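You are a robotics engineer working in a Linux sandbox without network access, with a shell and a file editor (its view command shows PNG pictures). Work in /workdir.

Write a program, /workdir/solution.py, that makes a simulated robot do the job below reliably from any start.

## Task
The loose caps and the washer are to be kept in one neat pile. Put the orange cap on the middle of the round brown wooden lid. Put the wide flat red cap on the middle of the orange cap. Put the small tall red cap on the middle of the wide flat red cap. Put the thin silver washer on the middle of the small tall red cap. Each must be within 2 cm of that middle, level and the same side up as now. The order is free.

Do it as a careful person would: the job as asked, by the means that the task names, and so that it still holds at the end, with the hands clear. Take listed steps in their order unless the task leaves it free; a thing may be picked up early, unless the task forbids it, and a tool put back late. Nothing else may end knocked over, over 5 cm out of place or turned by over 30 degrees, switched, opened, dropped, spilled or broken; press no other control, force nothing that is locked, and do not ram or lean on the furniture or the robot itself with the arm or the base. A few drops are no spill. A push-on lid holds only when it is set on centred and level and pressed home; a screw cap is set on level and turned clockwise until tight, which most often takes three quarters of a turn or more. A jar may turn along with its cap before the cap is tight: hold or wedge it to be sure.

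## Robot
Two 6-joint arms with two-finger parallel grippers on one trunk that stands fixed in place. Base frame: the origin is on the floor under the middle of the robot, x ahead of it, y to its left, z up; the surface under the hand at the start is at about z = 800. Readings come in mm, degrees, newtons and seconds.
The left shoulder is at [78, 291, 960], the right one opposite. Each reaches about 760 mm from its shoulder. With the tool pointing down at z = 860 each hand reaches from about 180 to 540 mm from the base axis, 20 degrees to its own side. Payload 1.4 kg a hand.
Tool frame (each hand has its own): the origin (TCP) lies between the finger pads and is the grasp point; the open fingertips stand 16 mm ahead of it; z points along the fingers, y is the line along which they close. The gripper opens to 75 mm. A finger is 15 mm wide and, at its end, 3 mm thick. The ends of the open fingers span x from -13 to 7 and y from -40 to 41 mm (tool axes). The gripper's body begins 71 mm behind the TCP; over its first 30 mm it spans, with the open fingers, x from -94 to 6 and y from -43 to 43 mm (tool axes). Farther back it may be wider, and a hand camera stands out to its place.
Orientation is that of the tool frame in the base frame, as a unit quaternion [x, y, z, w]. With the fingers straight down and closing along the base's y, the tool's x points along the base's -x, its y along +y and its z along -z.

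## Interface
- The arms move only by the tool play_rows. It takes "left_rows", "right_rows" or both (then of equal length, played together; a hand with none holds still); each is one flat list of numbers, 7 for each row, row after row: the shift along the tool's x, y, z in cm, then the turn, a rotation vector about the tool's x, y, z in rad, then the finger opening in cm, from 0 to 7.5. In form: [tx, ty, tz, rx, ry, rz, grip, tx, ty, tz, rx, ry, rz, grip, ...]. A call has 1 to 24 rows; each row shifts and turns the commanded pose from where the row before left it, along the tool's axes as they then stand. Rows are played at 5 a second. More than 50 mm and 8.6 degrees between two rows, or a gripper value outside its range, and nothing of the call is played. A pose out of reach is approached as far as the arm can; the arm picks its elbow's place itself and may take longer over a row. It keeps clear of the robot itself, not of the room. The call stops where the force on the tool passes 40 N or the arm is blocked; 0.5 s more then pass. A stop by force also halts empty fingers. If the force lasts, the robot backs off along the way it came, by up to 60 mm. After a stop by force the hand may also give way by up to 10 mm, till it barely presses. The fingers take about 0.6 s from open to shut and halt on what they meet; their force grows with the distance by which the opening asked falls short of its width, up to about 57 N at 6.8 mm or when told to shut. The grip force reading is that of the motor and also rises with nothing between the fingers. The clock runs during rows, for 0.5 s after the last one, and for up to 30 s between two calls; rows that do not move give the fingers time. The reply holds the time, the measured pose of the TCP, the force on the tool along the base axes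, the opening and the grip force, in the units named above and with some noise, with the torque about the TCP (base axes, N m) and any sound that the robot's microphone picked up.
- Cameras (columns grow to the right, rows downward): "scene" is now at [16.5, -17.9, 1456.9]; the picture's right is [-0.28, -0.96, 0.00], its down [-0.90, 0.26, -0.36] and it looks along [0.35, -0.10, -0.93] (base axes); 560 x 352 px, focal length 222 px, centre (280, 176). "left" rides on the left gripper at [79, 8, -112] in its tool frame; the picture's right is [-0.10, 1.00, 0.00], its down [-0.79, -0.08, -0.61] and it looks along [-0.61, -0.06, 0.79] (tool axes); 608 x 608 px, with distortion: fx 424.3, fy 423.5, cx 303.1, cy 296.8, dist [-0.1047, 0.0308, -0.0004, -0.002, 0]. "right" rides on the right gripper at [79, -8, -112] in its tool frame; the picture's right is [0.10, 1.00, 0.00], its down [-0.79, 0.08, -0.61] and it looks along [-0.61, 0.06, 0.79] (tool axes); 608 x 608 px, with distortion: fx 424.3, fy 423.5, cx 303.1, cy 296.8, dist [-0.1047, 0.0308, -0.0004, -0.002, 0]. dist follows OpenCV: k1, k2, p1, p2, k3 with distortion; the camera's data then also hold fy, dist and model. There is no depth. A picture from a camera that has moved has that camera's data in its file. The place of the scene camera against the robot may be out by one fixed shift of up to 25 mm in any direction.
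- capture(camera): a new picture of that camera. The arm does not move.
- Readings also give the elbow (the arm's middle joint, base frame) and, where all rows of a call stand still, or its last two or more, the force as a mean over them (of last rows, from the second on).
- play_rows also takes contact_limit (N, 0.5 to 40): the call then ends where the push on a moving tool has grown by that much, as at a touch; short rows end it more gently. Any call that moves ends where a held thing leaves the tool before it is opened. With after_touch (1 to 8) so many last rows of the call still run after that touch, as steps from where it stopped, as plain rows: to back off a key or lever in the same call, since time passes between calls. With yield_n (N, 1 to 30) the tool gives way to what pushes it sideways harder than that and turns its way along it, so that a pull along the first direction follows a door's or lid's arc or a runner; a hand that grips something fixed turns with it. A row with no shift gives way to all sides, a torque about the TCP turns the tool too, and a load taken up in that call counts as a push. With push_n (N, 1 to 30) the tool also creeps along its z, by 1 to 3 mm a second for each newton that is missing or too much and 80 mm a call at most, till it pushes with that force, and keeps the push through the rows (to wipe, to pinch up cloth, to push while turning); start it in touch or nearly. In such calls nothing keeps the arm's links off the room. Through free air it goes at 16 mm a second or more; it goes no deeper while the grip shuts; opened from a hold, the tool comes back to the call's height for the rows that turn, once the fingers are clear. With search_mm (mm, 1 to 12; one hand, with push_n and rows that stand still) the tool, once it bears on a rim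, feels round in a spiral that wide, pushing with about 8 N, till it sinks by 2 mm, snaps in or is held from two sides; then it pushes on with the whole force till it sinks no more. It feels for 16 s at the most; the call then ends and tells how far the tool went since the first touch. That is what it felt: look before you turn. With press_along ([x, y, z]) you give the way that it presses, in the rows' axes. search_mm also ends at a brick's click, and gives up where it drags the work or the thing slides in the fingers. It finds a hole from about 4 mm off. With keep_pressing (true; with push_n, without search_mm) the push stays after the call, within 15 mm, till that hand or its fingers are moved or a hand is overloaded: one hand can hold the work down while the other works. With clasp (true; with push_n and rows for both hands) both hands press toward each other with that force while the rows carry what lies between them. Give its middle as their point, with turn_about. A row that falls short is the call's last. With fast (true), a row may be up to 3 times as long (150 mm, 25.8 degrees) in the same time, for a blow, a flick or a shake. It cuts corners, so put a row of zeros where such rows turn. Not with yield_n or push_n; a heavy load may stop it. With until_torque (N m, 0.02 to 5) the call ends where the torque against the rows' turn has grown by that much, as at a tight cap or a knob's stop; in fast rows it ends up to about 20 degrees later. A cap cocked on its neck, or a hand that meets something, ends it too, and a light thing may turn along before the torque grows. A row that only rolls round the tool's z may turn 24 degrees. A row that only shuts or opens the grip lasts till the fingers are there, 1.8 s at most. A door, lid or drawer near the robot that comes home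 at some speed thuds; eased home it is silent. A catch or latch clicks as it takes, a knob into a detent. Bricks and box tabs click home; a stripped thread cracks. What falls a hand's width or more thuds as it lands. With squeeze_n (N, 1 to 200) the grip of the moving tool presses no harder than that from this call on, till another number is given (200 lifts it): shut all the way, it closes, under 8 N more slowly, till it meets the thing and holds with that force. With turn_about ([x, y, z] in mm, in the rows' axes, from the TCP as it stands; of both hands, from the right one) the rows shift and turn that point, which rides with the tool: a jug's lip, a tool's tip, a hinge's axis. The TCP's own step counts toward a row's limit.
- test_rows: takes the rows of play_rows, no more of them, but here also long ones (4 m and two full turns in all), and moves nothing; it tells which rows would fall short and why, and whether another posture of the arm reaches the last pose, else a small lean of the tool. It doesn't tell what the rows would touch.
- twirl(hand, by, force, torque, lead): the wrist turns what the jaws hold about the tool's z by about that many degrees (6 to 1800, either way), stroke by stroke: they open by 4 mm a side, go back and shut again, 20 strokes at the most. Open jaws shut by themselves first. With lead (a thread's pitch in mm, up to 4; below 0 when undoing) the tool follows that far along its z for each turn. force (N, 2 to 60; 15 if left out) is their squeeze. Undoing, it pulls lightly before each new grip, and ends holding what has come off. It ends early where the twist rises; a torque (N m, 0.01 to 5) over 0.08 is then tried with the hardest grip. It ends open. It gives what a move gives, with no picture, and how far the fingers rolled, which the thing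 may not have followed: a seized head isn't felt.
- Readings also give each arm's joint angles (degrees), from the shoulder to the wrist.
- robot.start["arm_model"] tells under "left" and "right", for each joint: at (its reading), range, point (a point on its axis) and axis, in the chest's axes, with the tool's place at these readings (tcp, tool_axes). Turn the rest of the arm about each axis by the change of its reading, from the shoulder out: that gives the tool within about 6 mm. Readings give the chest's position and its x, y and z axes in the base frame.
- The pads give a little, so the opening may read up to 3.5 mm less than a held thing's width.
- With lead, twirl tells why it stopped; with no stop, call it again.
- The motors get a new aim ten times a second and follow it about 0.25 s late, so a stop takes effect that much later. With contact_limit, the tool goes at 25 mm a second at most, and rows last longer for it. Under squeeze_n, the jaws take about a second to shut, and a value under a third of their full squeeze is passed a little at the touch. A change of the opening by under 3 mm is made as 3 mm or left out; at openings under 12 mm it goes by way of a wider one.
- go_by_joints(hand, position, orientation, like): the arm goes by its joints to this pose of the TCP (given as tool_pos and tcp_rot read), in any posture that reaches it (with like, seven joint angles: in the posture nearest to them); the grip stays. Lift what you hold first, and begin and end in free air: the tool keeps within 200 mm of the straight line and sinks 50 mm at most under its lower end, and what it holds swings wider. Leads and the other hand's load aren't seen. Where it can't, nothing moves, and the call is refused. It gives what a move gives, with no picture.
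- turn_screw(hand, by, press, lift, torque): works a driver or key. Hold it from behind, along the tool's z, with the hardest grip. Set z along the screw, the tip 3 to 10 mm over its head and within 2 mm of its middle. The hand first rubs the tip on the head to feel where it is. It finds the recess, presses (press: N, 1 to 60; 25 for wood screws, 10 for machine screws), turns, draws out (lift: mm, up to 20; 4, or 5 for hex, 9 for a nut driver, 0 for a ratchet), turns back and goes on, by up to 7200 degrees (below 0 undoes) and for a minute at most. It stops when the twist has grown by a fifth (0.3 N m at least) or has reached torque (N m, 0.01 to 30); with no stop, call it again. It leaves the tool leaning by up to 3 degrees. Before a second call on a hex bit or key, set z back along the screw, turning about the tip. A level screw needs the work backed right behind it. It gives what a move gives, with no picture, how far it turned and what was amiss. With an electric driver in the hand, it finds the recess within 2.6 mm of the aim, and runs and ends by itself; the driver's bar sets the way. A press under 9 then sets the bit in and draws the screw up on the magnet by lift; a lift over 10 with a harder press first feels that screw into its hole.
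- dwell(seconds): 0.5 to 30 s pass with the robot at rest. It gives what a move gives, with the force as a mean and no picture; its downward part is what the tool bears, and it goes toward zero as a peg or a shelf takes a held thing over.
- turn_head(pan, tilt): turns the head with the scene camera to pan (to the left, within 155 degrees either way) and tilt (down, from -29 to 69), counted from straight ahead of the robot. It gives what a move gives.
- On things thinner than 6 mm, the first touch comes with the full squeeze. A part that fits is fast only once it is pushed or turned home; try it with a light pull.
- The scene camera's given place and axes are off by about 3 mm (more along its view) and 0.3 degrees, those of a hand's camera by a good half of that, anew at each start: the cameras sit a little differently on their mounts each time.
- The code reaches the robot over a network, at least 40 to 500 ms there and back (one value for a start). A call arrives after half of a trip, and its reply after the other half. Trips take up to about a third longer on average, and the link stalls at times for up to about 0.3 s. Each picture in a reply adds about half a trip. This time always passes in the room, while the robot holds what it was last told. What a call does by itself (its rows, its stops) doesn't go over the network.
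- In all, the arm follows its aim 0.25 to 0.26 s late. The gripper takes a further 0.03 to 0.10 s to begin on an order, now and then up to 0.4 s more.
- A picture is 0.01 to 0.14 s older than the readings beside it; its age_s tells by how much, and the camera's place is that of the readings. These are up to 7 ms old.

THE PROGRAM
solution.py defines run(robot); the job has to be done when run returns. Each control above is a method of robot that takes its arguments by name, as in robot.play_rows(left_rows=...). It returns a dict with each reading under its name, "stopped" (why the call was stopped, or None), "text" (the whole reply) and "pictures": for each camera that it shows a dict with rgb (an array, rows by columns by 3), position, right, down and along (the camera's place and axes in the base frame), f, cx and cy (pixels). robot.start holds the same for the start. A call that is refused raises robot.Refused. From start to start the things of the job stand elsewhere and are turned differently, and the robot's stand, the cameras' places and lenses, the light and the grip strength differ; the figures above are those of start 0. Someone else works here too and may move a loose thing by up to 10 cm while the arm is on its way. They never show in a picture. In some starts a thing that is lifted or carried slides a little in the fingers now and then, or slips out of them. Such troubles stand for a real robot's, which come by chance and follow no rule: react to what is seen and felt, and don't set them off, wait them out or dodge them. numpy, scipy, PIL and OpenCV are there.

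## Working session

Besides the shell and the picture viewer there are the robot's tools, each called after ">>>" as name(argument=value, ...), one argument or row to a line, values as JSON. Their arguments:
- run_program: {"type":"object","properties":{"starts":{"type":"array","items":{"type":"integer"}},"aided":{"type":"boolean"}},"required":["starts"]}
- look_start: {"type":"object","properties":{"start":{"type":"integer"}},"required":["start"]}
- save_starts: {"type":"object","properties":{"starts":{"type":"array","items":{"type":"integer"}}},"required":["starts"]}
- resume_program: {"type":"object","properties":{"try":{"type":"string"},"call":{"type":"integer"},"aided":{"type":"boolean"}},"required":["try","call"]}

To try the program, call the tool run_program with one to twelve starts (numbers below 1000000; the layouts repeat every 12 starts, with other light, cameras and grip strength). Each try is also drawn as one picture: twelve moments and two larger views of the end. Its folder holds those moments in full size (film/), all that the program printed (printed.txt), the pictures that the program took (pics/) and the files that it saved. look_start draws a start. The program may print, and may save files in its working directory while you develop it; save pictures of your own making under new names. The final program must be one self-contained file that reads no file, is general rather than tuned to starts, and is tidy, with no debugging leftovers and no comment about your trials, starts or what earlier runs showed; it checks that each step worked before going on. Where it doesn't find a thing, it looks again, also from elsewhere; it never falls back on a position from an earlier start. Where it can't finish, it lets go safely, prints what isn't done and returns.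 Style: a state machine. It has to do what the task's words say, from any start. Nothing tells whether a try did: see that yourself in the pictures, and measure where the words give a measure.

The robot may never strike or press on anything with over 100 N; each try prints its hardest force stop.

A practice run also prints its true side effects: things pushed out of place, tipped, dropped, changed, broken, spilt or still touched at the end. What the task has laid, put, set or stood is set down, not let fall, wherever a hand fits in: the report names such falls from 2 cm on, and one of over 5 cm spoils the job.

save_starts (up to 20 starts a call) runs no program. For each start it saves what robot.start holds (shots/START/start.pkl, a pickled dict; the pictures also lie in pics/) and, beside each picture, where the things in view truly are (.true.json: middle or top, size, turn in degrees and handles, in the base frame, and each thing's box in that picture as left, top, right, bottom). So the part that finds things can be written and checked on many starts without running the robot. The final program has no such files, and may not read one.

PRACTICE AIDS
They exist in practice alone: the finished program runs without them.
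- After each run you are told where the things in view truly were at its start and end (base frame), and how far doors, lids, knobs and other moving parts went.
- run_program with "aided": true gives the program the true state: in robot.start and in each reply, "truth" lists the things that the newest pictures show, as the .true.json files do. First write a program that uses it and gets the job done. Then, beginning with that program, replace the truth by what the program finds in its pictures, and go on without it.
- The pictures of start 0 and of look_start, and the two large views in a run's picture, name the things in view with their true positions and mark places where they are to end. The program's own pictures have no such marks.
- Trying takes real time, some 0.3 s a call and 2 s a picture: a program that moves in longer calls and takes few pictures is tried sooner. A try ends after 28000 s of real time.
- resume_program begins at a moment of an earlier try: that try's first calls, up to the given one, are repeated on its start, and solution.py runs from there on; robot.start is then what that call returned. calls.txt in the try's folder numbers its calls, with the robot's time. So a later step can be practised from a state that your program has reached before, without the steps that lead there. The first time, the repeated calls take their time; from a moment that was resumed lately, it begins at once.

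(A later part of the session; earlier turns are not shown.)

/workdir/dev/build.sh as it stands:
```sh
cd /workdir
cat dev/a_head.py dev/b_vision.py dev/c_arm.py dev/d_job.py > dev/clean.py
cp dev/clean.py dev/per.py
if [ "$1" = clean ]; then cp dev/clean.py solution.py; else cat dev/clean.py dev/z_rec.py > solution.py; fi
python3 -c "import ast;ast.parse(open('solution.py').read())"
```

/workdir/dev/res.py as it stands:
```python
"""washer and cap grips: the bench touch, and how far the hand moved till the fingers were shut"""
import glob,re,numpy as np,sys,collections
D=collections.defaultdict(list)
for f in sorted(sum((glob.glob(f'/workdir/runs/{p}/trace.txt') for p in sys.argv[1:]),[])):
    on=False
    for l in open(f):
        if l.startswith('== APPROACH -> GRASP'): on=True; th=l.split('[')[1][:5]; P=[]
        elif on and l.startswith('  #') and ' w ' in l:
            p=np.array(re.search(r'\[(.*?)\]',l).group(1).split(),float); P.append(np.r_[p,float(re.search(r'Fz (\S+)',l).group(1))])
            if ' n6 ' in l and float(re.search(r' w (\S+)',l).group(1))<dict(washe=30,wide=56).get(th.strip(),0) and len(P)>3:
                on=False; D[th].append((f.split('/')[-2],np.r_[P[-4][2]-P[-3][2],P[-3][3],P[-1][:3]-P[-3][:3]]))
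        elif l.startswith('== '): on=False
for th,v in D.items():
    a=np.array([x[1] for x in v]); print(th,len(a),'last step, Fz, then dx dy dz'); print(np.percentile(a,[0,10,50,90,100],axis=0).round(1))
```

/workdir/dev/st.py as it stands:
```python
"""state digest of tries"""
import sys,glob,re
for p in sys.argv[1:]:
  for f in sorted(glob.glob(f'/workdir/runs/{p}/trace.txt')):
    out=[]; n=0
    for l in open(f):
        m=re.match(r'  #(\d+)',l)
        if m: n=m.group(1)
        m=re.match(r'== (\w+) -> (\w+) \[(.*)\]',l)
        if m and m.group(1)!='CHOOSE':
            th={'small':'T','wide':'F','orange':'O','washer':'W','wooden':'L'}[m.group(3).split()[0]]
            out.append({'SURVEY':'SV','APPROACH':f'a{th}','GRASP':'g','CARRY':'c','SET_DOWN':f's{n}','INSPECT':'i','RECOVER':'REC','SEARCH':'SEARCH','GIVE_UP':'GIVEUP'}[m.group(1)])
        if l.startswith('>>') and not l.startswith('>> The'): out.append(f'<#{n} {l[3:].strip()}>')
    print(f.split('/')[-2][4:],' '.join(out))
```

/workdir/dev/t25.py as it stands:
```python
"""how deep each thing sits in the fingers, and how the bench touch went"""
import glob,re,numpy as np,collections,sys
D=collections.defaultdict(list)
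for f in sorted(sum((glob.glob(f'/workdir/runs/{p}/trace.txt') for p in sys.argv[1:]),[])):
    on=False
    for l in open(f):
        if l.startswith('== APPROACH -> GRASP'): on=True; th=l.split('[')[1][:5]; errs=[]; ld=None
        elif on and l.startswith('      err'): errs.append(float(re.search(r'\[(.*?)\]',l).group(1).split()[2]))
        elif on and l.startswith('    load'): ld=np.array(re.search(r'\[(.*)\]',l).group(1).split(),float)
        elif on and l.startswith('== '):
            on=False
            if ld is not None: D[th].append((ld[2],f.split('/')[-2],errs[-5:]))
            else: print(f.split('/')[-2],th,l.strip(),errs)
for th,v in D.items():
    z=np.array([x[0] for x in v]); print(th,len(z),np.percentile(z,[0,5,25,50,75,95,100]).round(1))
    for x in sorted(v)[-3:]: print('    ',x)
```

>>> run_program(
  starts=[324,325,326,327,328,329,330,331,332,333,334,335],
)

```text
start 324: the program ran to its end; ended at 207 s after 147 calls; force stops 0; side effects: none; picture: runs/019_start324/film.png
truly, at the start (base frame, mm): lid middle [500.0, -50.0, 823.0], turned -90.0 degrees; wooden lid middle [315.0, 65.0, 819.0], turned 80.0 degrees; tin cap middle [440.0, 200.0, 806.0], turned -90.0 degrees; lid middle [480.0, 90.0, 811.0], turned -90.0 degrees; washer middle [342.0, -246.0, 801.0], turned 25.0 degrees; brake pad middle [538.0, -355.0, 806.0], turned -120.0 degrees; screwdriver middle [581.0, -216.0, 810.0], turned 150.0 degrees; flake of brake lining middle [548.0, 395.0, 801.0], turned -82.0 degrees; oily cotton waste middle [639.0, 273.0, 819.0]; flanged cup middle [711.0, -65.0, 905.0], turned -82.0 degrees; brake pad middle [665.0, -328.0, 806.0], turned 173.0 degrees
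truly, at the end (base frame, mm): lid middle [313.0, 64.0, 861.0], turned -65.0 degrees; wooden lid middle [315.0, 65.0, 819.0], turned 80.0 degrees; tin cap middle [311.0, 65.0, 889.0], turned -118.0 degrees; lid middle [313.0, 67.0, 906.0], turned -60.0 degrees; washer middle [312.0, 65.0, 919.0], turned 59.0 degrees; brake pad middle [538.0, -355.0, 806.0], turned -120.0 degrees; wire brush middle [515.0, -550.0, 820.0], turned -86.0 degrees; degreaser spray trigger middle [527.0, -716.0, 1025.0], turned to -0.0 degrees (shut 0.0, open 20.0); pale cotton waste middle [616.0, 474.0, 825.0]; nut middle [614.0, -565.0, 818.0], turned -50.0 degrees; degreaser spray middle [540.0, -750.0, 935.0], turned -70.0 degrees
truly, parts that move: degreaser spray trigger turns from 0 (shut) to 20 (open) degrees: -0 at the start, -0 to -0 on the way, -0 at the end
The orange cap is on the wooden lid, 2 mm off centre.
The wide flat red cap is on the orange cap, 2 mm off centre.
The small tall red cap is on the wide flat red cap, 4 mm off centre.
The washer is on the small tall red cap, 4 mm off centre.

start 325: the program ran to its end; ended at 276 s after 152 calls; force stops 0; side effects: none; picture: runs/019_start325/film.png
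truly, at the start (base frame, mm): lid middle [500.0, -100.0, 823.0], turned -90.0 degrees; wooden lid middle [302.0, -151.0, 819.0], turned 26.0 degrees; tin cap middle [440.0, 150.0, 806.0], turned -90.0 degrees; lid middle [480.0, 40.0, 811.0], turned -90.0 degrees; washer middle [416.0, -89.0, 801.0], turned -38.0 degrees; flake of brake lining middle [548.0, 345.0, 801.0], turned -82.0 degrees; oily cotton waste middle [639.0, 223.0, 819.0]; brake pad middle [538.0, -405.0, 806.0], turned -120.0 degrees; screwdriver middle [581.0, -266.0, 810.0], turned 150.0 degrees; flanged cup middle [711.0, -115.0, 905.0], turned -82.0 degrees
truly, at the end (base frame, mm): lid middle [298.0, -151.0, 861.0], turned -50.0 degrees; wooden lid middle [302.0, -151.0, 819.0], turned 26.0 degrees; tin cap middle [298.0, -150.0, 889.0], turned -135.0 degrees; lid middle [298.0, -150.0, 906.0], turned -44.0 degrees; washer middle [299.0, -151.0, 919.0], turned 19.0 degrees; brake pad middle [538.0, -405.0, 806.0], turned -120.0 degrees; wire brush middle [515.0, -600.0, 820.0], turned -86.0 degrees; pale cotton waste middle [616.0, 424.0, 825.0]; screwdriver middle [581.0, -266.0, 810.0], turned 150.0 degrees
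truly, parts that move: degreaser spray trigger turns from 0 (shut) to 20 (open) degrees: -0 at the start, -0 to -0 on the way, -0 at the end
The orange cap is on the wooden lid, 3 mm off centre.
The wide flat red cap is on the orange cap, 2 mm off centre.
The small tall red cap is on the wide flat red cap, 1 mm off centre.
The washer is on the small tall red cap, 2 mm off centre.

start 326: the program ran to its end; ended at 209 s after 148 calls; force stops 0; side effects: none; picture: runs/019_start326/film.png
truly, at the start (base frame, mm): lid middle [550.0, -50.0, 823.0], turned -90.0 degrees; wooden lid middle [321.0, 28.0, 819.0], turned -18.0 degrees; tin cap middle [490.0, 200.0, 806.0], turned -90.0 degrees; lid middle [530.0, 90.0, 811.0], turned -90.0 degrees; washer middle [343.0, -148.0, 801.0], turned 19.0 degrees
truly, at the end (base frame, mm): lid middle [321.0, 25.0, 861.0], turned -65.0 degrees; wooden lid middle [321.0, 28.0, 819.0], turned -18.0 degrees; tin cap middle [318.0, 27.0, 889.0], turned -145.0 degrees; lid middle [319.0, 29.0, 906.0], turned -25.0 degrees; washer middle [319.0, 27.0, 919.0], turned 82.0 degrees; brake pad middle [588.0, -355.0, 806.0], turned -120.0 degrees; wire brush middle [565.0, -550.0, 820.0], turned -86.0 degrees; pale cotton waste middle [666.0, 474.0, 825.0]
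The orange cap is on the wooden lid, 3 mm off centre.
The wide flat red cap is on the orange cap, 4 mm off centre.
The small tall red cap is on the wide flat red cap, 3 mm off centre.
The washer is on the small tall red cap, 5 mm off centre.

start 327: the program ran to its end; ended at 230 s after 144 calls; force stops 0; side effects: none; picture: runs/019_start327/film.png
truly, at the start (base frame, mm): lid middle [500.0, -100.0, 823.0], turned -90.0 degrees; wooden lid middle [283.0, 82.0, 819.0], turned -180.0 degrees; tin cap middle [440.0, 150.0, 806.0], turned -90.0 degrees; lid middle [480.0, 40.0, 811.0], turned -90.0 degrees; washer middle [408.0, -226.0, 801.0], turned 158.0 degrees; plaster chip middle [576.0, 299.0, 802.0], turned -60.0 degrees; flake of brake lining middle [548.0, 346.0, 801.0], turned -82.0 degrees; oily cotton waste middle [639.0, 223.0, 819.0]; brake pad middle [538.0, -405.0, 806.0], turned -120.0 degrees; screwdriver middle [581.0, -266.0, 810.0], turned 150.0 degrees; flanged cup middle [711.0, -115.0, 905.0], turned -82.0 degrees
truly, at the end (base frame, mm): lid middle [283.0, 82.0, 861.0], turned -40.0 degrees; wooden lid middle [283.0, 82.0, 819.0], turned -180.0 degrees; tin cap middle [283.0, 82.0, 889.0], turned -112.0 degrees; lid middle [284.0, 86.0, 906.0], turned -70.0 degrees; washer middle [283.0, 85.0, 919.0], turned -165.0 degrees; brake pad middle [538.0, -405.0, 806.0], turned -120.0 degrees; wire brush middle [515.0, -600.0, 820.0], turned -86.0 degrees; pale cotton waste middle [616.0, 424.0, 825.0]; degreaser spray trigger middle [527.0, -766.0, 1025.0], turned to -0.0 degrees (shut 0.0, open 20.0); screwdriver middle [581.0, -266.0, 810.0], turned 150.0 degrees; nut middle [614.0, -615.0, 818.0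], turned -50.0 degrees
truly, parts that move: degreaser spray trigger turns from 0 (shut) to 20 (open) degrees: -0 at the start, -0 to -0 on the way, -0 at the end
The orange cap is on the wooden lid, 0 mm off centre.
The wide flat red cap is on the orange cap, 2 mm off centre.
The small tall red cap is on the wide flat red cap, 5 mm off centre.
The washer is on the small tall red cap, 4 mm off centre.

start 328: the program ran to its end; ended at 257 s after 145 calls; force stops 0; side effects: none; picture: runs/019_start328/film.png
truly, at the start (base frame, mm): lid middle [500.0, -100.0, 823.0], turned -90.0 degrees; wooden lid middle [275.0, 54.0, 819.0], turned -9.0 degrees; tin cap middle [440.0, 150.0, 806.0], turned -90.0 degrees; lid middle [480.0, 40.0, 811.0], turned -90.0 degrees; washer middle [338.0, -183.0, 801.0], turned 42.0 degrees; brake pad middle [538.0, -405.0, 806.0], turned -120.0 degrees; wire brush middle [515.0, -600.0, 820.0], turned -86.0 degrees
truly, at the end (base frame, mm): lid middle [272.0, 52.0, 861.0], turned -42.0 degrees; wooden lid middle [275.0, 54.0, 819.0], turned -9.0 degrees; tin cap middle [271.0, 54.0, 889.0], turned -118.0 degrees; lid middle [272.0, 58.0, 906.0], turned 2.0 degrees; washer middle [272.0, 57.0, 919.0], turned 71.0 degrees; brake pad middle [538.0, -405.0, 806.0], turned -120.0 degrees; wire brush middle [515.0, -600.0, 820.0], turned -86.0 degrees; pale cotton waste middle [616.0, 424.0, 825.0]; degreaser spray trigger middle [527.0, -766.0, 1025.0], turned to -0.0 degrees (shut 0.0, open 20.0); screwdriver middle [581.0, -266.0, 810.0], turned 150.0 degrees; nut middle [614.0, -615.0, 818.0], turned -50.0 degrees
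truly, parts that move: degreaser spray trigger turns from 0 (shut) to 20 (open) degrees: -0 at the start, -0 to -0 on the way, -0 at the end
The orange cap is on the wooden lid, 2 mm off centre.
The wide flat red cap is on the orange cap, 3 mm off centre.
The small tall red cap is on the wide flat red cap, 5 mm off centre.
The washer is on the small tall red cap, 3 mm off centre.

start 329: the program ran to its end; ended at 229 s after 150 calls; force stops 0; side effects: none; picture: runs/019_start329/film.png
truly, at the start (base frame, mm): lid middle [500.0, -150.0, 823.0], turned -90.0 degrees; wooden lid middle [295.0, 62.0, 819.0], turned -13.0 degrees; tin cap middle [440.0, 100.0, 806.0], turned -90.0 degrees; lid middle [480.0, -10.0, 811.0], turned -90.0 degrees; washer middle [399.0, -189.0, 801.0], turned 32.0 degrees; brake pad middle [538.0, -455.0, 806.0], turned -120.0 degrees; wire brush middle [515.0, -650.0, 820.0], turned -86.0 degrees; oily cotton waste middle [639.0, 173.0, 819.0]
truly, at the end (base frame, mm): lid middle [295.0, 61.0, 861.0], turned -51.0 degrees; wooden lid middle [295.0, 62.0, 819.0], turned -13.0 degrees; tin cap middle [293.0, 61.0, 889.0], turned -105.0 degrees; lid middle [295.0, 65.0, 906.0], turned -69.0 degrees; washer middle [294.0, 62.0, 919.0], turned 60.0 degrees; brake pad middle [538.0, -455.0, 806.0], turned -120.0 degrees; wire brush middle [515.0, -650.0, 820.0], turned -86.0 degrees; pale cotton waste middle [616.0, 374.0, 825.0]; screwdriver middle [581.0, -316.0, 810.0], turned 150.0 degrees
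The orange cap is on the wooden lid, 2 mm off centre.
The wide flat red cap is on the orange cap, 2 mm off centre.
The small tall red cap is on the wide flat red cap, 5 mm off centre.
The washer is on the small tall red cap, 7 mm off centre.

start 330: the program ran to its end; ended at 251 s after 177 calls; force stops 0; side effects: none; picture: runs/019_start330/film.png
truly, at the start (base frame, mm): lid middle [500.0, -150.0, 823.0], turned -90.0 degrees; wooden lid middle [307.0, -19.0, 819.0], turned -47.0 degrees; tin cap middle [440.0, 100.0, 806.0], turned -90.0 degrees; lid middle [480.0, -10.0, 811.0], turned -90.0 degrees; washer middle [274.0, -252.0, 801.0], turned 147.0 degrees; plaster chip middle [576.0, 249.0, 802.0], turned -60.0 degrees; brake pad middle [538.0, -455.0, 806.0], turned -120.0 degrees; oily cotton waste middle [639.0, 173.0, 819.0]; screwdriver middle [581.0, -316.0, 810.0], turned 150.0 degrees; flanged cup middle [711.0, -165.0, 905.0], turned -82.0 degrees
truly, at the end (base frame, mm): lid middle [306.0, -21.0, 861.0], turned -58.0 degrees; wooden lid middle [307.0, -19.0, 819.0], turned -47.0 degrees; tin cap middle [304.0, -21.0, 889.0], turned -129.0 degrees; lid middle [301.0, -19.0, 906.0], turned 85.0 degrees; washer middle [302.0, -19.0, 919.0], turned -75.0 degrees; brake pad middle [538.0, -455.0, 806.0], turned -120.0 degrees; wire brush middle [515.0, -650.0, 820.0], turned -86.0 degrees; pale cotton waste middle [616.0, 374.0, 825.0]; screwdriver middle [581.0, -316.0, 810.0], turned 150.0 degrees
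The orange cap is on the wooden lid, 2 mm off centre.
The wide flat red cap is on the orange cap, 2 mm off centre.
The small tall red cap is on the wide flat red cap, 4 mm off centre.
The washer is on the small tall red cap, 1 mm off centre.

start 331: the program ran to its end; ended at 220 s after 152 calls; force stops 0; side effects: none; picture: runs/019_start331/film.png
truly, at the start (base frame, mm): lid middle [500.0, -150.0, 823.0], turned -90.0 degrees; wooden lid middle [262.0, -96.0, 819.0], turned -99.0 degrees; tin cap middle [440.0, 100.0, 806.0], turned -90.0 degrees; lid middle [480.0, -10.0, 811.0], turned -90.0 degrees; washer middle [417.0, -152.0, 801.0], turned 103.0 degrees; brake pad middle [538.0, -455.0, 806.0], turned -120.0 degrees; screwdriver middle [581.0, -316.0, 810.0], turned 150.0 degrees; flanged cup middle [711.0, -165.0, 905.0], turned -82.0 degrees; oily cotton waste middle [639.0, 173.0, 819.0]; brake pad middle [665.0, -428.0, 806.0], turned 173.0 degrees; valve body middle [710.0, -165.0, 841.0], turned -70.0 degrees
truly, at the end (base frame, mm): lid middle [258.0, -99.0, 861.0], turned 24.0 degrees; wooden lid middle [262.0, -96.0, 819.0], turned -99.0 degrees; tin cap middle [259.0, -98.0, 889.0], turned -125.0 degrees; lid middle [259.0, -98.0, 906.0], turned -114.0 degrees; washer middle [258.0, -97.0, 919.0], turned 99.0 degrees; brake pad middle [538.0, -455.0, 806.0], turned -120.0 degrees; wire brush middle [515.0, -650.0, 820.0], turned -86.0 degrees; pale cotton waste middle [616.0, 374.0, 825.0]; screwdriver middle [581.0, -316.0, 810.0], turned 150.0 degrees
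The orange cap is on the wooden lid, 4 mm off centre.
The wide flat red cap is on the orange cap, 3 mm off centre.
The small tall red cap is on the wide flat red cap, 1 mm off centre.
The washer is on the small tall red cap, 3 mm off centre.

start 332: the program ran to its end; ended at 200 s after 150 calls; force stops 0; side effects: none; picture: runs/019_start332/film.png
truly, at the start (base frame, mm): lid middle [500.0, -150.0, 823.0], turned -90.0 degrees; wooden lid middle [338.0, -40.0, 819.0], turned -62.0 degrees; tin cap middle [440.0, 100.0, 806.0], turned -90.0 degrees; lid middle [480.0, -10.0, 811.0], turned -90.0 degrees; washer middle [288.0, -288.0, 801.0], turned 128.0 degrees; brake pad middle [538.0, -455.0, 806.0], turned -120.0 degrees; wire brush middle [515.0, -650.0, 820.0], turned -86.0 degrees; flake of brake lining middle [548.0, 295.0, 801.0], turned -82.0 degrees; oily cotton waste middle [639.0, 173.0, 819.0]
truly, at the end (base frame, mm): lid middle [336.0, -41.0, 861.0], turned -65.0 degrees; wooden lid middle [338.0, -40.0, 819.0], turned -62.0 degrees; tin cap middle [333.0, -39.0, 889.0], turned -142.0 degrees; lid middle [333.0, -36.0, 906.0], turned 24.0 degrees; washer middle [333.0, -36.0, 919.0], turned 149.0 degrees; brake pad middle [538.0, -455.0, 806.0], turned -120.0 degrees; pale cotton waste middle [616.0, 374.0, 825.0]; wire brush middle [515.0, -650.0, 820.0], turned -86.0 degrees; screwdriver middle [581.0, -316.0, 810.0], turned 150.0 degrees
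The orange cap is on the wooden lid, 2 mm off centre.
The wide flat red cap is on the orange cap, 4 mm off centre.
The small tall red cap is on the wide flat red cap, 4 mm off centre.
The washer is on the small tall red cap, 3 mm off centre.

start 333: the program ran to its end; ended at 243 s after 149 calls; force stops 0; side effects: none; picture: runs/019_start333/film.png
truly, at the start (base frame, mm): lid middle [500.0, -150.0, 823.0], turned -90.0 degrees; wooden lid middle [345.0, -74.0, 819.0], turned 38.0 degrees; tin cap middle [440.0, 100.0, 806.0], turned -90.0 degrees; lid middle [480.0, -10.0, 811.0], turned -90.0 degrees; washer middle [258.0, -219.0, 801.0], turned -96.0 degrees; plaster chip middle [576.0, 249.0, 802.0], turned -60.0 degrees; oily cotton waste middle [639.0, 173.0, 819.0]; brake pad middle [538.0, -455.0, 806.0], turned -120.0 degrees; screwdriver middle [581.0, -316.0, 810.0], turned 150.0 degrees; flanged cup middle [711.0, -165.0, 905.0], turned -82.0 degrees
truly, at the end (base frame, mm): lid middle [344.0, -76.0, 861.0], turned -71.0 degrees; wooden lid middle [345.0, -74.0, 819.0], turned 38.0 degrees; tin cap middle [344.0, -75.0, 889.0], turned -113.0 degrees; lid middle [346.0, -73.0, 906.0], turned -179.0 degrees; washer middle [346.0, -74.0, 919.0], turned -77.0 degrees; brake pad middle [538.0, -455.0, 806.0], turned -120.0 degrees; pale cotton waste middle [616.0, 374.0, 825.0]; wire brush middle [515.0, -650.0, 820.0], turned -86.0 degrees; screwdriver middle [581.0, -316.0, 810.0], turned 150.0 degrees
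The orange cap is on the wooden lid, 2 mm off centre.
The wide flat red cap is on the orange cap, 2 mm off centre.
The small tall red cap is on the wide flat red cap, 4 mm off centre.
The washer is on the small tall red cap, 3 mm off centre.

start 334: the program ran to its end; ended at 224 s after 150 calls; force stops 0; side effects: none; picture: runs/019_start334/film.png
truly, at the start (base frame, mm): lid middle [550.0, -50.0, 823.0], turned -90.0 degrees; wooden lid middle [326.0, 50.0, 819.0], turned 132.0 degrees; tin cap middle [490.0, 200.0, 806.0], turned -90.0 degrees; lid middle [530.0, 90.0, 811.0], turned -90.0 degrees; washer middle [482.0, -170.0, 801.0], turned -89.0 degrees; wire brush middle [565.0, -550.0, 820.0], turned -86.0 degrees; brake pad middle [588.0, -355.0, 806.0], turned -120.0 degrees; degreaser spray trigger middle [577.0, -716.0, 1025.0], turned to -0.0 degrees (shut 0.0, open 20.0); flake of brake lining middle [598.0, 396.0, 801.0], turned -82.0 degrees; oily cotton waste middle [689.0, 273.0, 819.0]
truly, at the end (base frame, mm): lid middle [324.0, 48.0, 861.0], turned -50.0 degrees; wooden lid middle [326.0, 50.0, 819.0], turned 132.0 degrees; tin cap middle [323.0, 47.0, 889.0], turned -121.0 degrees; lid middle [324.0, 49.0, 906.0], turned -92.0 degrees; washer middle [322.0, 51.0, 919.0], turned -61.0 degrees; wire brush middle [565.0, -550.0, 820.0], turned -86.0 degrees; brake pad middle [588.0, -355.0, 806.0], turned -120.0 degrees
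truly, parts that move: degreaser spray trigger turns from 0 (shut) to 20 (open) degrees: -0 at the start, -0 to -0 on the way, -0 at the end
The orange cap is on the wooden lid, 3 mm off centre.
The wide flat red cap is on the orange cap, 1 mm off centre.
The small tall red cap is on the wide flat red cap, 3 mm off centre.
The washer is on the small tall red cap, 2 mm off centre.

start 335: the program ran to its end; ended at 218 s after 153 calls; force stops 0; side effects: none; picture: runs/019_start335/film.png
truly, at the start (base frame, mm): lid middle [550.0, -100.0, 823.0], turned -90.0 degrees; wooden lid middle [387.0, -4.0, 819.0], turned 81.0 degrees; tin cap middle [490.0, 150.0, 806.0], turned -90.0 degrees; lid middle [530.0, 40.0, 811.0], turned -90.0 degrees; washer middle [373.0, -253.0, 801.0], turned 17.0 degrees; brake pad middle [588.0, -405.0, 806.0], turned -120.0 degrees
truly, at the end (base frame, mm): lid middle [386.0, -4.0, 861.0], turned -69.0 degrees; wooden lid middle [387.0, -4.0, 819.0], turned 81.0 degrees; tin cap middle [384.0, -4.0, 889.0], turned -113.0 degrees; lid middle [386.0, -2.0, 906.0], turned -23.0 degrees; washer middle [384.0, -3.0, 919.0], turned 41.0 degrees; brake pad middle [588.0, -405.0, 806.0], turned -120.0 degrees; wire brush middle [565.0, -600.0, 820.0], turned -86.0 degrees
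The orange cap is on the wooden lid, 1 mm off centre.
The wide flat red cap is on the orange cap, 1 mm off centre.
The small tall red cap is on the wide flat red cap, 4 mm off centre.
The washer is on the small tall red cap, 5 mm off centre.
```

```bash
cd /workdir; sed -i "s/.group(1).split(),float); P.append/.group(1).replace(',',' ').split(),float); P.append/" dev/res.py; python3 dev/res.py '01[2378]_*'; python3 dev/res.py '019_*'; python3 dev/t25.py '019_*' | grep -v '^  '; python3 dev/st.py '019_start330'
```

```text
washe 49 last step, Fz, then dx dy dz
[[ 0.   0.5 -2.2 -2.3 -1.1]
 [ 0.1  3.5 -1.3 -1.  -0.1]
 [ 0.2  5.1 -0.4 -0.1  0.3]
 [ 0.7  8.1  0.4  0.2  0.6]
 [ 1.3 10.3  1.1  0.8  1.5]]
wide  48 last step, Fz, then dx dy dz
[[-0.1  3.2 -1.6 -1.5 -0.2]
 [ 0.1  3.7 -0.5 -0.7  0. ]
 [ 0.2  5.   0.   0.   0.2]
 [ 0.4  6.4  0.6  0.8  0.5]
 [ 0.9  7.6  1.4  1.2  0.8]]
washe 12 last step, Fz, then dx dy dz
[[ 0.1  4.8 -1.7 -1.   0.3]
 [ 0.1  5.3 -1.3 -0.8  0.3]
 [ 0.2  6.4 -0.5 -0.1  0.5]
 [ 0.4  9.2  0.8  0.4  0.7]
 [ 0.4 11.9  1.   0.7  0.7]]
wide  12 last step, Fz, then dx dy dz
[[ 0.   2.9 -1.4 -0.8  0.1]
 [ 0.1  4.7  0.  -0.4  0.1]
 [ 0.2  6.   0.3  0.   0.4]
 [ 0.3  7.3  0.5  0.5  0.4]
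 [ 0.5  9.4  1.1  1.2  0.7]]
019_start330 washe == GRASP -> APPROACH [washer] [0.4, 0.4]
019_start331 small == GRASP -> APPROACH [small tall red cap] [0.8, 4.7]
019_start335 washe == GRASP -> APPROACH [washer] [0.7, -1.1]
small 25 [15.9 18.  20.6 22.3 23.5 26.8 28.5]
washe 12 [15.2 15.6 16.6 18.1 19.3 20.2 20.4]
orang 12 [25.8 25.8 27.1 28.6 29.8 31.5 31.7]
wide  12 [17.5 17.7 18.3 19.7 21.6 22.4 22.7]
start330 SV aT g c s31 aW g aW aT g c s67 aW g c s92 i aO g c s115 i aF g c s144 i aT g c s173 i
```

```bash
cd /workdir; for s in 330 331 335; do echo "--- $s"; grep -B9 -A9 'GRASP -> APPROACH' runs/019_start$s/trace.txt | grep 'fit\|==' | cut -c1-120; done
```

```text
--- 330
    fit tall [ 290.2 -197.9  794.5] d [ 5.5 -0.4 -0.2] 0.49 1.00
== APPROACH -> GRASP [washer]
== GRASP -> APPROACH [washer]
    fit tall [ 287.  -200.9  794.7] d [-0.3 -0.   0.2] 1.00 1.00
    fit washer [ 278.1 -328.7  793.9] d [ 4.3  0.3 -6.1] 1.00 1.00
== APPROACH -> CHOOSE [washer]
== CHOOSE -> APPROACH [small tall red cap]
--- 331
    fit tall [487.1  12.3 814.6] d [-3.9 -1.9  7.7] 1.00 1.00
== APPROACH -> GRASP [small tall red cap]
== GRASP -> APPROACH [small tall red cap]
    fit orange [ 495.9 -140.1  804.8] d [ 2.  -2.7  3. ] 0.62 1.00
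    fit flat [439.7 116.2 801.1] d [  2.6  11.  -12.4] 0.81 1.00
    fit tall [477.1   1.2 804.7] d [-3.1 -1.1  4.7] 1.00 1.00
--- 335
    fit tall [ 392.2 -196.3  796.2] d [-0.4  1.3 -1. ] 1.00 1.00
== APPROACH -> GRASP [washer]
== GRASP -> APPROACH [washer]
    fit washer [ 370.4 -251.9  793.5] d [ 0.6  3.2 -6.5] 1.00 1.00
```

```bash
cd /workdir; sh dev/build.sh clean; wc -l solution.py; grep -n -i 'open(\|pickle\|truth\|trial\|start [0-9]\|debug\|todo\|_note\|\.json' solution.py; grep -n 'print(' solution.py; tail -62 solution.py; mkdir -p dev/v4; cp dev/[a-d]_*.py solution.py dev/v4/; md5sum solution.py
```

```text
1323 solution.py
676:    def open(self, width):
1054:        arm.open(2 * thing.radius + 12)
1298:            arm.open(thing.opening)
814:                print(f"{self.thing.name}: {trouble}")
857:        print(f"{self.thing.name}: {why}")
1273:        print(f"{missing.name}: it is not where it was put")
1303:        print(f"{self.thing.name}: giving up")
1315:                print(f"The {thing.name} is on the {base.name}, {self.off_centre(thing):.0f} mm off centre.")
1317:                print(f"Not done: the {thing.name} is not on the middle of the {base.name}.")
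1319:                print(f"The {thing.name} fell on the way, and may have turned over.")
        top, stack = self.thing, self.stack(self.thing)
        self.use(self.nearer_arm(self.places[top]))
        seen = set()
        for aside in (0, 30, -30):
            seen |= self.sight_stack(self.look_at(self.top_of(top), 69, aside), top, 60)
            if seen == set(stack):
                break
        if top in seen:
            self.checked |= set(stack)
            return State.CHOOSE
        missing = stack[1 + max((stack.index(part) for part in seen), default=-1)]
        print(f"{missing.name}: it is not where it was put")
        self.forget(missing)
        return State.SURVEY

    def nearer_arm(self, point):
        """The arm that is at a point already, or else the one on its side."""
        if apart(self.arm.pos, point) < 100:
            return self.arm
        return self.arms[0] if point[1] > 0 else self.arms[1]

    def recover(self):
        thing, arm = self.thing, self.arm
        if arm.target is not None:
            arm.unlucky.append(arm.target)
        if self.load is not None and arm.holds(thing):
            with suppress(*self.troubles):
                arm.rise(thing.hover)
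            self.aim_at_bench(thing, self.origin)
            return State.CARRY
        if self.load is not None:
            self.fallen |= {thing, *self.riders(thing)}
            self.forget(thing)
            self.places[thing] = np.r_[(arm.pos + arm.rot @ self.load)[:2], BENCH_Z]
            self.load = None
        with suppress(*self.troubles):
            arm.open(thing.opening)
            arm.withdraw(40)
        return State.SURVEY

    def give_up(self):
        print(f"{self.thing.name}: giving up")
        self.abandoned.add(self.thing)
        self.put_away()
        return State.SURVEY

    def finish(self):
        self.put_away()
        for arm in self.arms:
            with suppress(*self.troubles):
                self.park(arm)
        for thing, base in BASE.items():
            if self.is_done(thing) and thing in self.checked:
                print(f"The {thing.name} is on the {base.name}, {self.off_centre(thing):.0f} mm off centre.")
            else:
                print(f"Not done: the {thing.name} is not on the middle of the {base.name}.")
            if thing in self.fallen:
                print(f"The {thing.name} fell on the way, and may have turned over.")


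def run(robot):
    Job(robot).run()
8dcf4c66a2f24179cbf9b6c4be28be85  solution.py
```

>>> run_program(
  starts=[4800,5113,7322,9039,12004,20417,33018,41239,50012,61209,70018,88811],
)

```text
start 4800: the program ran to its end; ended at 242 s after 155 calls; force stops 0; side effects: none; picture: runs/020_start4800/film.png
truly, at the start (base frame, mm): lid middle [500.0, -50.0, 823.0], turned -90.0 degrees; wooden lid middle [315.0, 65.0, 819.0], turned 80.0 degrees; tin cap middle [440.0, 200.0, 806.0], turned -90.0 degrees; lid middle [480.0, 90.0, 811.0], turned -90.0 degrees; washer middle [342.0, -246.0, 801.0], turned 25.0 degrees; plaster chip middle [576.0, 349.0, 802.0], turned -60.0 degrees; oily cotton waste middle [639.0, 273.0, 819.0]; flake of brake lining middle [548.0, 396.0, 801.0], turned -82.0 degrees; brake pad middle [538.0, -355.0, 806.0], turned -120.0 degrees; screwdriver middle [581.0, -216.0, 810.0], turned 150.0 degrees
truly, at the end (base frame, mm): lid middle [311.0, 118.0, 861.0], turned -61.0 degrees; wooden lid middle [315.0, 121.0, 819.0], turned 79.0 degrees; tin cap middle [309.0, 119.0, 889.0], turned -110.0 degrees; lid middle [309.0, 122.0, 906.0], turned -130.0 degrees; washer middle [309.0, 123.0, 919.0], turned -11.0 degrees; brake pad middle [538.0, -355.0, 806.0], turned -120.0 degrees; wire brush middle [515.0, -550.0, 820.0], turned -86.0 degrees; degreaser spray trigger middle [527.0, -716.0, 1025.0], turned to -0.0 degrees (shut 0.0, open 20.0); pale cotton waste middle [616.0, 474.0, 825.0]; nut middle [614.0, -565.0, 818.0], turned -50.0 degrees; degreaser spray middle [540.0, -750.0, 935.0], turned -70.0 degrees
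truly, parts that move: degreaser spray trigger turns from 0 (shut) to 20 (open) degrees: -0 at the start, -0 to -0 on the way, -0 at the end
The orange cap is on the wooden lid, 5 mm off centre.
The wide flat red cap is on the orange cap, 3 mm off centre.
The small tall red cap is on the wide flat red cap, 3 mm off centre.
The washer is on the small tall red cap, 1 mm off centre.

start 5113: the program ran to its end; ended at 215 s after 155 calls; force stops 0; side effects: none; picture: runs/020_start5113/film.png
truly, at the start (base frame, mm): lid middle [500.0, -100.0, 823.0], turned -90.0 degrees; wooden lid middle [302.0, -151.0, 819.0], turned 26.0 degrees; tin cap middle [440.0, 150.0, 806.0], turned -90.0 degrees; lid middle [480.0, 40.0, 811.0], turned -90.0 degrees; washer middle [416.0, -89.0, 801.0], turned -38.0 degrees; brake pad middle [538.0, -405.0, 806.0], turned -120.0 degrees; screwdriver middle [581.0, -266.0, 810.0], turned 150.0 degrees; flanged cup middle [711.0, -115.0, 905.0], turned -82.0 degrees; plaster chip middle [576.0, 299.0, 802.0], turned -60.0 degrees; oily cotton waste middle [639.0, 223.0, 819.0]; valve body middle [711.0, -115.0, 841.0], turned -70.0 degrees
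truly, at the end (base frame, mm): lid middle [300.0, -154.0, 861.0], turned -64.0 degrees; wooden lid middle [302.0, -151.0, 819.0], turned 26.0 degrees; tin cap middle [299.0, -152.0, 889.0], turned -130.0 degrees; lid middle [301.0, -151.0, 906.0], turned -32.0 degrees; washer middle [300.0, -150.0, 919.0], turned 14.0 degrees; brake pad middle [538.0, -405.0, 806.0], turned -120.0 degrees; wire brush middle [515.0, -600.0, 820.0], turned -86.0 degrees; pale cotton waste middle [616.0, 424.0, 825.0]; degreaser spray trigger middle [527.0, -766.0, 1025.0], turned to -0.0 degrees (shut 0.0, open 20.0); screwdriver middle [581.0, -266.0, 810.0], turned 150.0 degrees; nut middle [614.0, -615.0, 818.0], turned -50.0 degrees
truly, parts that move: degreaser spray trigger turns from 0 (shut) to 20 (open) degrees: -0 at the start, -0 to -0 on the way, -0 at the end
The orange cap is on the wooden lid, 3 mm off centre.
The wide flat red cap is on the orange cap, 3 mm off centre.
The small tall red cap is on the wide flat red cap, 3 mm off centre.
The washer is on the small tall red cap, 1 mm off centre.

start 7322: the program ran to its end; ended at 223 s after 148 calls; force stops 0; side effects: none; picture: runs/020_start7322/film.png
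truly, at the start (base frame, mm): lid middle [550.0, -50.0, 823.0], turned -90.0 degrees; wooden lid middle [321.0, 28.0, 819.0], turned -18.0 degrees; tin cap middle [490.0, 200.0, 806.0], turned -90.0 degrees; lid middle [530.0, 90.0, 811.0], turned -90.0 degrees; washer middle [343.0, -148.0, 801.0], turned 19.0 degrees
truly, at the end (base frame, mm): lid middle [318.0, 27.0, 861.0], turned -65.0 degrees; wooden lid middle [321.0, 28.0, 819.0], turned -18.0 degrees; tin cap middle [316.0, 27.0, 889.0], turned -137.0 degrees; lid middle [317.0, 30.0, 906.0], turned -50.0 degrees; washer middle [316.0, 29.0, 919.0], turned 85.0 degrees; brake pad middle [588.0, -355.0, 806.0], turned -120.0 degrees; wire brush middle [565.0, -550.0, 820.0], turned -86.0 degrees; degreaser spray trigger middle [577.0, -716.0, 1025.0], turned to -0.0 degrees (shut 0.0, open 20.0)
truly, parts that move: degreaser spray trigger turns from 0 (shut) to 20 (open) degrees: -0 at the start, -0 to -0 on the way, -0 at the end
The orange cap is on the wooden lid, 3 mm off centre.
The wide flat red cap is on the orange cap, 2 mm off centre.
The small tall red cap is on the wide flat red cap, 3 mm off centre.
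The washer is on the small tall red cap, 3 mm off centre.

start 9039: the program ran to its end; ended at 219 s after 145 calls; force stops 0; side effects: none; picture: runs/020_start9039/film.png
truly, at the start (base frame, mm): lid middle [500.0, -100.0, 823.0], turned -90.0 degrees; wooden lid middle [283.0, 82.0, 819.0], turned -180.0 degrees; tin cap middle [440.0, 150.0, 806.0], turned -90.0 degrees; lid middle [480.0, 40.0, 811.0], turned -90.0 degrees; washer middle [408.0, -226.0, 801.0], turned 158.0 degrees; brake pad middle [538.0, -405.0, 806.0], turned -120.0 degrees; screwdriver middle [581.0, -266.0, 810.0], turned 150.0 degrees; flanged cup middle [711.0, -115.0, 905.0], turned -82.0 degrees
truly, at the end (base frame, mm): lid middle [282.0, 81.0, 861.0], turned -40.0 degrees; wooden lid middle [283.0, 82.0, 819.0], turned -180.0 degrees; tin cap middle [282.0, 81.0, 889.0], turned -112.0 degrees; lid middle [282.0, 84.0, 906.0], turned -24.0 degrees; washer middle [284.0, 85.0, 919.0], turned -160.0 degrees; brake pad middle [538.0, -405.0, 806.0], turned -120.0 degrees; wire brush middle [515.0, -600.0, 820.0], turned -86.0 degrees; pale cotton waste middle [616.0, 424.0, 825.0]; screwdriver middle [581.0, -266.0, 810.0], turned 150.0 degrees; nut middle [614.0, -615.0, 818.0], turned -50.0 degrees
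washer: stopped in row 6 (right hand): the held thing left the tool
washer: no hand can take it where it seems to be
The orange cap is on the wooden lid, 1 mm off centre.
The wide flat red cap is on the orange cap, 2 mm off centre.
The small tall red cap is on the wide flat red cap, 3 mm off centre.
The washer is on the small tall red cap, 2 mm off centre.
The washer fell on the way, and may have turned over.

start 12004: the program ran to its end; ended at 214 s after 147 calls; force stops 0; side effects: none; picture: runs/020_start12004/film.png
truly, at the start (base frame, mm): lid middle [500.0, -100.0, 823.0], turned -90.0 degrees; wooden lid middle [275.0, 54.0, 819.0], turned -9.0 degrees; tin cap middle [440.0, 150.0, 806.0], turned -90.0 degrees; lid middle [480.0, 40.0, 811.0], turned -90.0 degrees; washer middle [338.0, -183.0, 801.0], turned 42.0 degrees; brake pad middle [538.0, -405.0, 806.0], turned -120.0 degrees; wire brush middle [515.0, -600.0, 820.0], turned -86.0 degrees
truly, at the end (base frame, mm): lid middle [273.0, 54.0, 861.0], turned -55.0 degrees; wooden lid middle [275.0, 54.0, 819.0], turned -9.0 degrees; tin cap middle [272.0, 55.0, 889.0], turned -117.0 degrees; lid middle [274.0, 58.0, 906.0], turned 5.0 degrees; washer middle [273.0, 60.0, 919.0], turned 69.0 degrees; brake pad middle [538.0, -405.0, 806.0], turned -120.0 degrees; wire brush middle [515.0, -600.0, 820.0], turned -86.0 degrees; pale cotton waste middle [616.0, 424.0, 825.0]; degreaser spray trigger middle [527.0, -766.0, 1025.0], turned to -0.0 degrees (shut 0.0, open 20.0); screwdriver middle [581.0, -266.0, 810.0], turned 150.0 degrees
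truly, parts that move: degreaser spray trigger turns from 0 (shut) to 20 (open) degrees: -0 at the start, -0 to -0 on the way, -0 at the end
The orange cap is on the wooden lid, 1 mm off centre.
The wide flat red cap is on the orange cap, 3 mm off centre.
The small tall red cap is on the wide flat red cap, 4 mm off centre.
The washer is on the small tall red cap, 1 mm off centre.

start 20417: the program ran to its end; ended at 229 s after 149 calls; force stops 0; side effects: none; picture: runs/020_start20417/film.png
truly, at the start (base frame, mm): lid middle [500.0, -150.0, 823.0], turned -90.0 degrees; wooden lid middle [295.0, 62.0, 819.0], turned -13.0 degrees; tin cap middle [440.0, 100.0, 806.0], turned -90.0 degrees; lid middle [480.0, -10.0, 811.0], turned -90.0 degrees; washer middle [399.0, -189.0, 801.0], turned 32.0 degrees; brake pad middle [538.0, -455.0, 806.0], turned -120.0 degrees; screwdriver middle [581.0, -316.0, 810.0], turned 150.0 degrees; flanged cup middle [711.0, -165.0, 905.0], turned -82.0 degrees; valve body middle [710.0, -165.0, 841.0], turned -70.0 degrees; oily cotton waste middle [639.0, 173.0, 819.0]; brake pad middle [665.0, -428.0, 806.0], turned 173.0 degrees
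truly, at the end (base frame, mm): lid middle [293.0, 61.0, 861.0], turned -53.0 degrees; wooden lid middle [295.0, 62.0, 819.0], turned -13.0 degrees; tin cap middle [290.0, 64.0, 889.0], turned 179.0 degrees; lid middle [291.0, 68.0, 906.0], turned -70.0 degrees; washer middle [289.0, 67.0, 919.0], turned 60.0 degrees; brake pad middle [538.0, -455.0, 806.0], turned -120.0 degrees; wire brush middle [515.0, -650.0, 820.0], turned -86.0 degrees; pale cotton waste middle [616.0, 374.0, 825.0]; screwdriver middle [581.0, -316.0, 810.0], turned 150.0 degrees
The orange cap is on the wooden lid, 2 mm off centre.
The wide flat red cap is on the orange cap, 5 mm off centre.
The small tall red cap is on the wide flat red cap, 5 mm off centre.
The washer is on the small tall red cap, 5 mm off centre.

start 33018: the program ran to its end; ended at 211 s after 155 calls; force stops 0; side effects: none; picture: runs/020_start33018/film.png
truly, at the start (base frame, mm): lid middle [500.0, -150.0, 823.0], turned -90.0 degrees; wooden lid middle [307.0, -19.0, 819.0], turned -47.0 degrees; tin cap middle [440.0, 100.0, 806.0], turned -90.0 degrees; lid middle [480.0, -10.0, 811.0], turned -90.0 degrees; washer middle [274.0, -252.0, 801.0], turned 147.0 degrees; brake pad middle [538.0, -455.0, 806.0], turned -120.0 degrees; screwdriver middle [581.0, -316.0, 810.0], turned 150.0 degrees; flanged cup middle [711.0, -165.0, 905.0], turned -82.0 degrees; oily cotton waste middle [639.0, 173.0, 819.0]; brake pad middle [665.0, -428.0, 806.0], turned 173.0 degrees
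truly, at the end (base frame, mm): lid middle [305.0, -21.0, 861.0], turned -62.0 degrees; wooden lid middle [307.0, -19.0, 819.0], turned -47.0 degrees; tin cap middle [304.0, -22.0, 889.0], turned -113.0 degrees; lid middle [304.0, -21.0, 906.0], turned 88.0 degrees; washer middle [303.0, -20.0, 919.0], turned -97.0 degrees; brake pad middle [538.0, -455.0, 806.0], turned -120.0 degrees; wire brush middle [515.0, -650.0, 820.0], turned -86.0 degrees; pale cotton waste middle [616.0, 374.0, 825.0]; screwdriver middle [581.0, -316.0, 810.0], turned 150.0 degrees
The orange cap is on the wooden lid, 2 mm off centre.
The wide flat red cap is on the orange cap, 0 mm off centre.
The small tall red cap is on the wide flat red cap, 1 mm off centre.
The washer is on the small tall red cap, 2 mm off centre.

start 41239: the program ran to its end; ended at 209 s after 147 calls; force stops 0; side effects: none; picture: runs/020_start41239/film.png
truly, at the start (base frame, mm): lid middle [500.0, -150.0, 823.0], turned -90.0 degrees; wooden lid middle [262.0, -96.0, 819.0], turned -99.0 degrees; tin cap middle [440.0, 100.0, 806.0], turned -90.0 degrees; lid middle [480.0, -10.0, 811.0], turned -90.0 degrees; washer middle [417.0, -152.0, 801.0], turned 103.0 degrees; plaster chip middle [576.0, 249.0, 802.0], turned -60.0 degrees; brake pad middle [538.0, -455.0, 806.0], turned -120.0 degrees; oily cotton waste middle [639.0, 173.0, 819.0]; screwdriver middle [581.0, -316.0, 810.0], turned 150.0 degrees
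truly, at the end (base frame, mm): lid middle [258.0, -95.0, 861.0], turned 25.0 degrees; wooden lid middle [262.0, -96.0, 819.0], turned -99.0 degrees; tin cap middle [257.0, -94.0, 889.0], turned -124.0 degrees; lid middle [255.0, -91.0, 906.0], turned -54.0 degrees; washer middle [255.0, -94.0, 919.0], turned 172.0 degrees; brake pad middle [538.0, -455.0, 806.0], turned -120.0 degrees; pale cotton waste middle [616.0, 374.0, 825.0]; wire brush middle [515.0, -650.0, 820.0], turned -86.0 degrees; screwdriver middle [581.0, -316.0, 810.0], turned 150.0 degrees
The orange cap is on the wooden lid, 4 mm off centre.
The wide flat red cap is on the orange cap, 4 mm off centre.
The small tall red cap is on the wide flat red cap, 4 mm off centre.
The washer is on the small tall red cap, 5 mm off centre.

start 50012: the program ran to its end; ended at 214 s after 143 calls; force stops 0; side effects: none; picture: runs/020_start50012/film.png
truly, at the start (base frame, mm): lid middle [500.0, -150.0, 823.0], turned -90.0 degrees; wooden lid middle [338.0, -40.0, 819.0], turned -62.0 degrees; tin cap middle [440.0, 100.0, 806.0], turned -90.0 degrees; lid middle [480.0, -10.0, 811.0], turned -90.0 degrees; washer middle [288.0, -288.0, 801.0], turned 128.0 degrees; brake pad middle [538.0, -455.0, 806.0], turned -120.0 degrees; screwdriver middle [581.0, -316.0, 810.0], turned 150.0 degrees; flanged cup middle [711.0, -165.0, 905.0], turned -82.0 degrees; flake of brake lining middle [548.0, 295.0, 801.0], turned -82.0 degrees; oily cotton waste middle [639.0, 173.0, 819.0]; valve body middle [710.0, -165.0, 841.0], turned -70.0 degrees; brake pad middle [665.0, -428.0, 806.0], turned 173.0 degrees
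truly, at the end (base frame, mm): lid middle [337.0, -41.0, 861.0], turned -65.0 degrees; wooden lid middle [338.0, -40.0, 819.0], turned -62.0 degrees; tin cap middle [336.0, -41.0, 889.0], turned -142.0 degrees; lid middle [338.0, -43.0, 906.0], turned -156.0 degrees; washer middle [339.0, -44.0, 919.0], turned 66.0 degrees; brake pad middle [538.0, -455.0, 806.0], turned -120.0 degrees; pale cotton waste middle [616.0, 374.0, 825.0]; wire brush middle [515.0, -650.0, 820.0], turned -86.0 degrees; screwdriver middle [581.0, -316.0, 810.0], turned 150.0 degrees
The orange cap is on the wooden lid, 1 mm off centre.
The wide flat red cap is on the orange cap, 2 mm off centre.
The small tall red cap is on the wide flat red cap, 3 mm off centre.
The washer is on the small tall red cap, 2 mm off centre.

start 61209: the program ran to its end; ended at 248 s after 152 calls; force stops 0; side effects: none; picture: runs/020_start61209/film.png
truly, at the start (base frame, mm): lid middle [500.0, -150.0, 823.0], turned -90.0 degrees; wooden lid middle [345.0, -74.0, 819.0], turned 38.0 degrees; tin cap middle [440.0, 100.0, 806.0], turned -90.0 degrees; lid middle [480.0, -10.0, 811.0], turned -90.0 degrees; washer middle [258.0, -219.0, 801.0], turned -96.0 degrees; brake pad middle [538.0, -455.0, 806.0], turned -120.0 degrees; screwdriver middle [581.0, -316.0, 810.0], turned 150.0 degrees; flanged cup middle [711.0, -165.0, 905.0], turned -82.0 degrees; oily cotton waste middle [639.0, 173.0, 819.0]; valve body middle [710.0, -165.0, 841.0], turned -70.0 degrees; brake pad middle [665.0, -428.0, 806.0], turned 173.0 degrees
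truly, at the end (base frame, mm): lid middle [345.0, -74.0, 861.0], turned -70.0 degrees; wooden lid middle [345.0, -74.0, 819.0], turned 38.0 degrees; tin cap middle [343.0, -72.0, 889.0], turned -113.0 degrees; lid middle [346.0, -71.0, 906.0], turned 120.0 degrees; washer middle [344.0, -72.0, 919.0], turned -139.0 degrees; brake pad middle [538.0, -455.0, 806.0], turned -120.0 degrees; pale cotton waste middle [616.0, 374.0, 825.0]; wire brush middle [515.0, -650.0, 820.0], turned -86.0 degrees; screwdriver middle [581.0, -316.0, 810.0], turned 150.0 degrees
The orange cap is on the wooden lid, 0 mm off centre.
The wide flat red cap is on the orange cap, 2 mm off centre.
The small tall red cap is on the wide flat red cap, 4 mm off centre.
The washer is on the small tall red cap, 4 mm off centre.

start 70018: the program ran to its end; ended at 213 s after 148 calls; force stops 0; side effects: none; picture: runs/020_start70018/film.png
truly, at the start (base frame, mm): lid middle [550.0, -50.0, 823.0], turned -90.0 degrees; wooden lid middle [326.0, 50.0, 819.0], turned 132.0 degrees; tin cap middle [490.0, 200.0, 806.0], turned -90.0 degrees; lid middle [530.0, 90.0, 811.0], turned -90.0 degrees; washer middle [482.0, -170.0, 801.0], turned -89.0 degrees; wire brush middle [565.0, -550.0, 820.0], turned -86.0 degrees; brake pad middle [588.0, -355.0, 806.0], turned -120.0 degrees; oily cotton waste middle [689.0, 273.0, 819.0]
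truly, at the end (base frame, mm): lid middle [323.0, 45.0, 861.0], turned -50.0 degrees; wooden lid middle [326.0, 50.0, 819.0], turned 132.0 degrees; tin cap middle [323.0, 46.0, 889.0], turned -122.0 degrees; lid middle [324.0, 49.0, 906.0], turned -77.0 degrees; washer middle [323.0, 50.0, 919.0], turned -61.0 degrees; wire brush middle [565.0, -550.0, 820.0], turned -86.0 degrees; brake pad middle [588.0, -355.0, 806.0], turned -120.0 degrees
The orange cap is on the wooden lid, 6 mm off centre.
The wide flat red cap is on the orange cap, 3 mm off centre.
The small tall red cap is on the wide flat red cap, 4 mm off centre.
The washer is on the small tall red cap, 2 mm off centre.

start 88811: the program ran to its end; ended at 209 s after 152 calls; force stops 0; side effects: none; picture: runs/020_start88811/film.png
truly, at the start (base frame, mm): lid middle [550.0, -100.0, 823.0], turned -90.0 degrees; wooden lid middle [387.0, -4.0, 819.0], turned 81.0 degrees; tin cap middle [490.0, 150.0, 806.0], turned -90.0 degrees; lid middle [530.0, 40.0, 811.0], turned -90.0 degrees; washer middle [373.0, -253.0, 801.0], turned 17.0 degrees; wire brush middle [565.0, -600.0, 820.0], turned -86.0 degrees; brake pad middle [588.0, -405.0, 806.0], turned -120.0 degrees; degreaser spray trigger middle [577.0, -766.0, 1025.0], turned to -0.0 degrees (shut 0.0, open 20.0)
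truly, at the end (base frame, mm): lid middle [387.0, -4.0, 861.0], turned -72.0 degrees; wooden lid middle [387.0, -4.0, 819.0], turned 81.0 degrees; tin cap middle [386.0, -3.0, 889.0], turned -113.0 degrees; lid middle [388.0, 0.0, 906.0], turned -27.0 degrees; washer middle [388.0, -2.0, 919.0], turned 41.0 degrees; brake pad middle [588.0, -405.0, 806.0], turned -120.0 degrees; wire brush middle [565.0, -600.0, 820.0], turned -86.0 degrees
truly, parts that move: degreaser spray trigger turns from 0 (shut) to 20 (open) degrees: -0 at the start, -0 to -0 on the way, -0 at the end
The orange cap is on the wooden lid, 0 mm off centre.
The wide flat red cap is on the orange cap, 2 mm off centre.
The small tall red cap is on the wide flat red cap, 4 mm off centre.
The washer is on the small tall red cap, 4 mm off centre.
```

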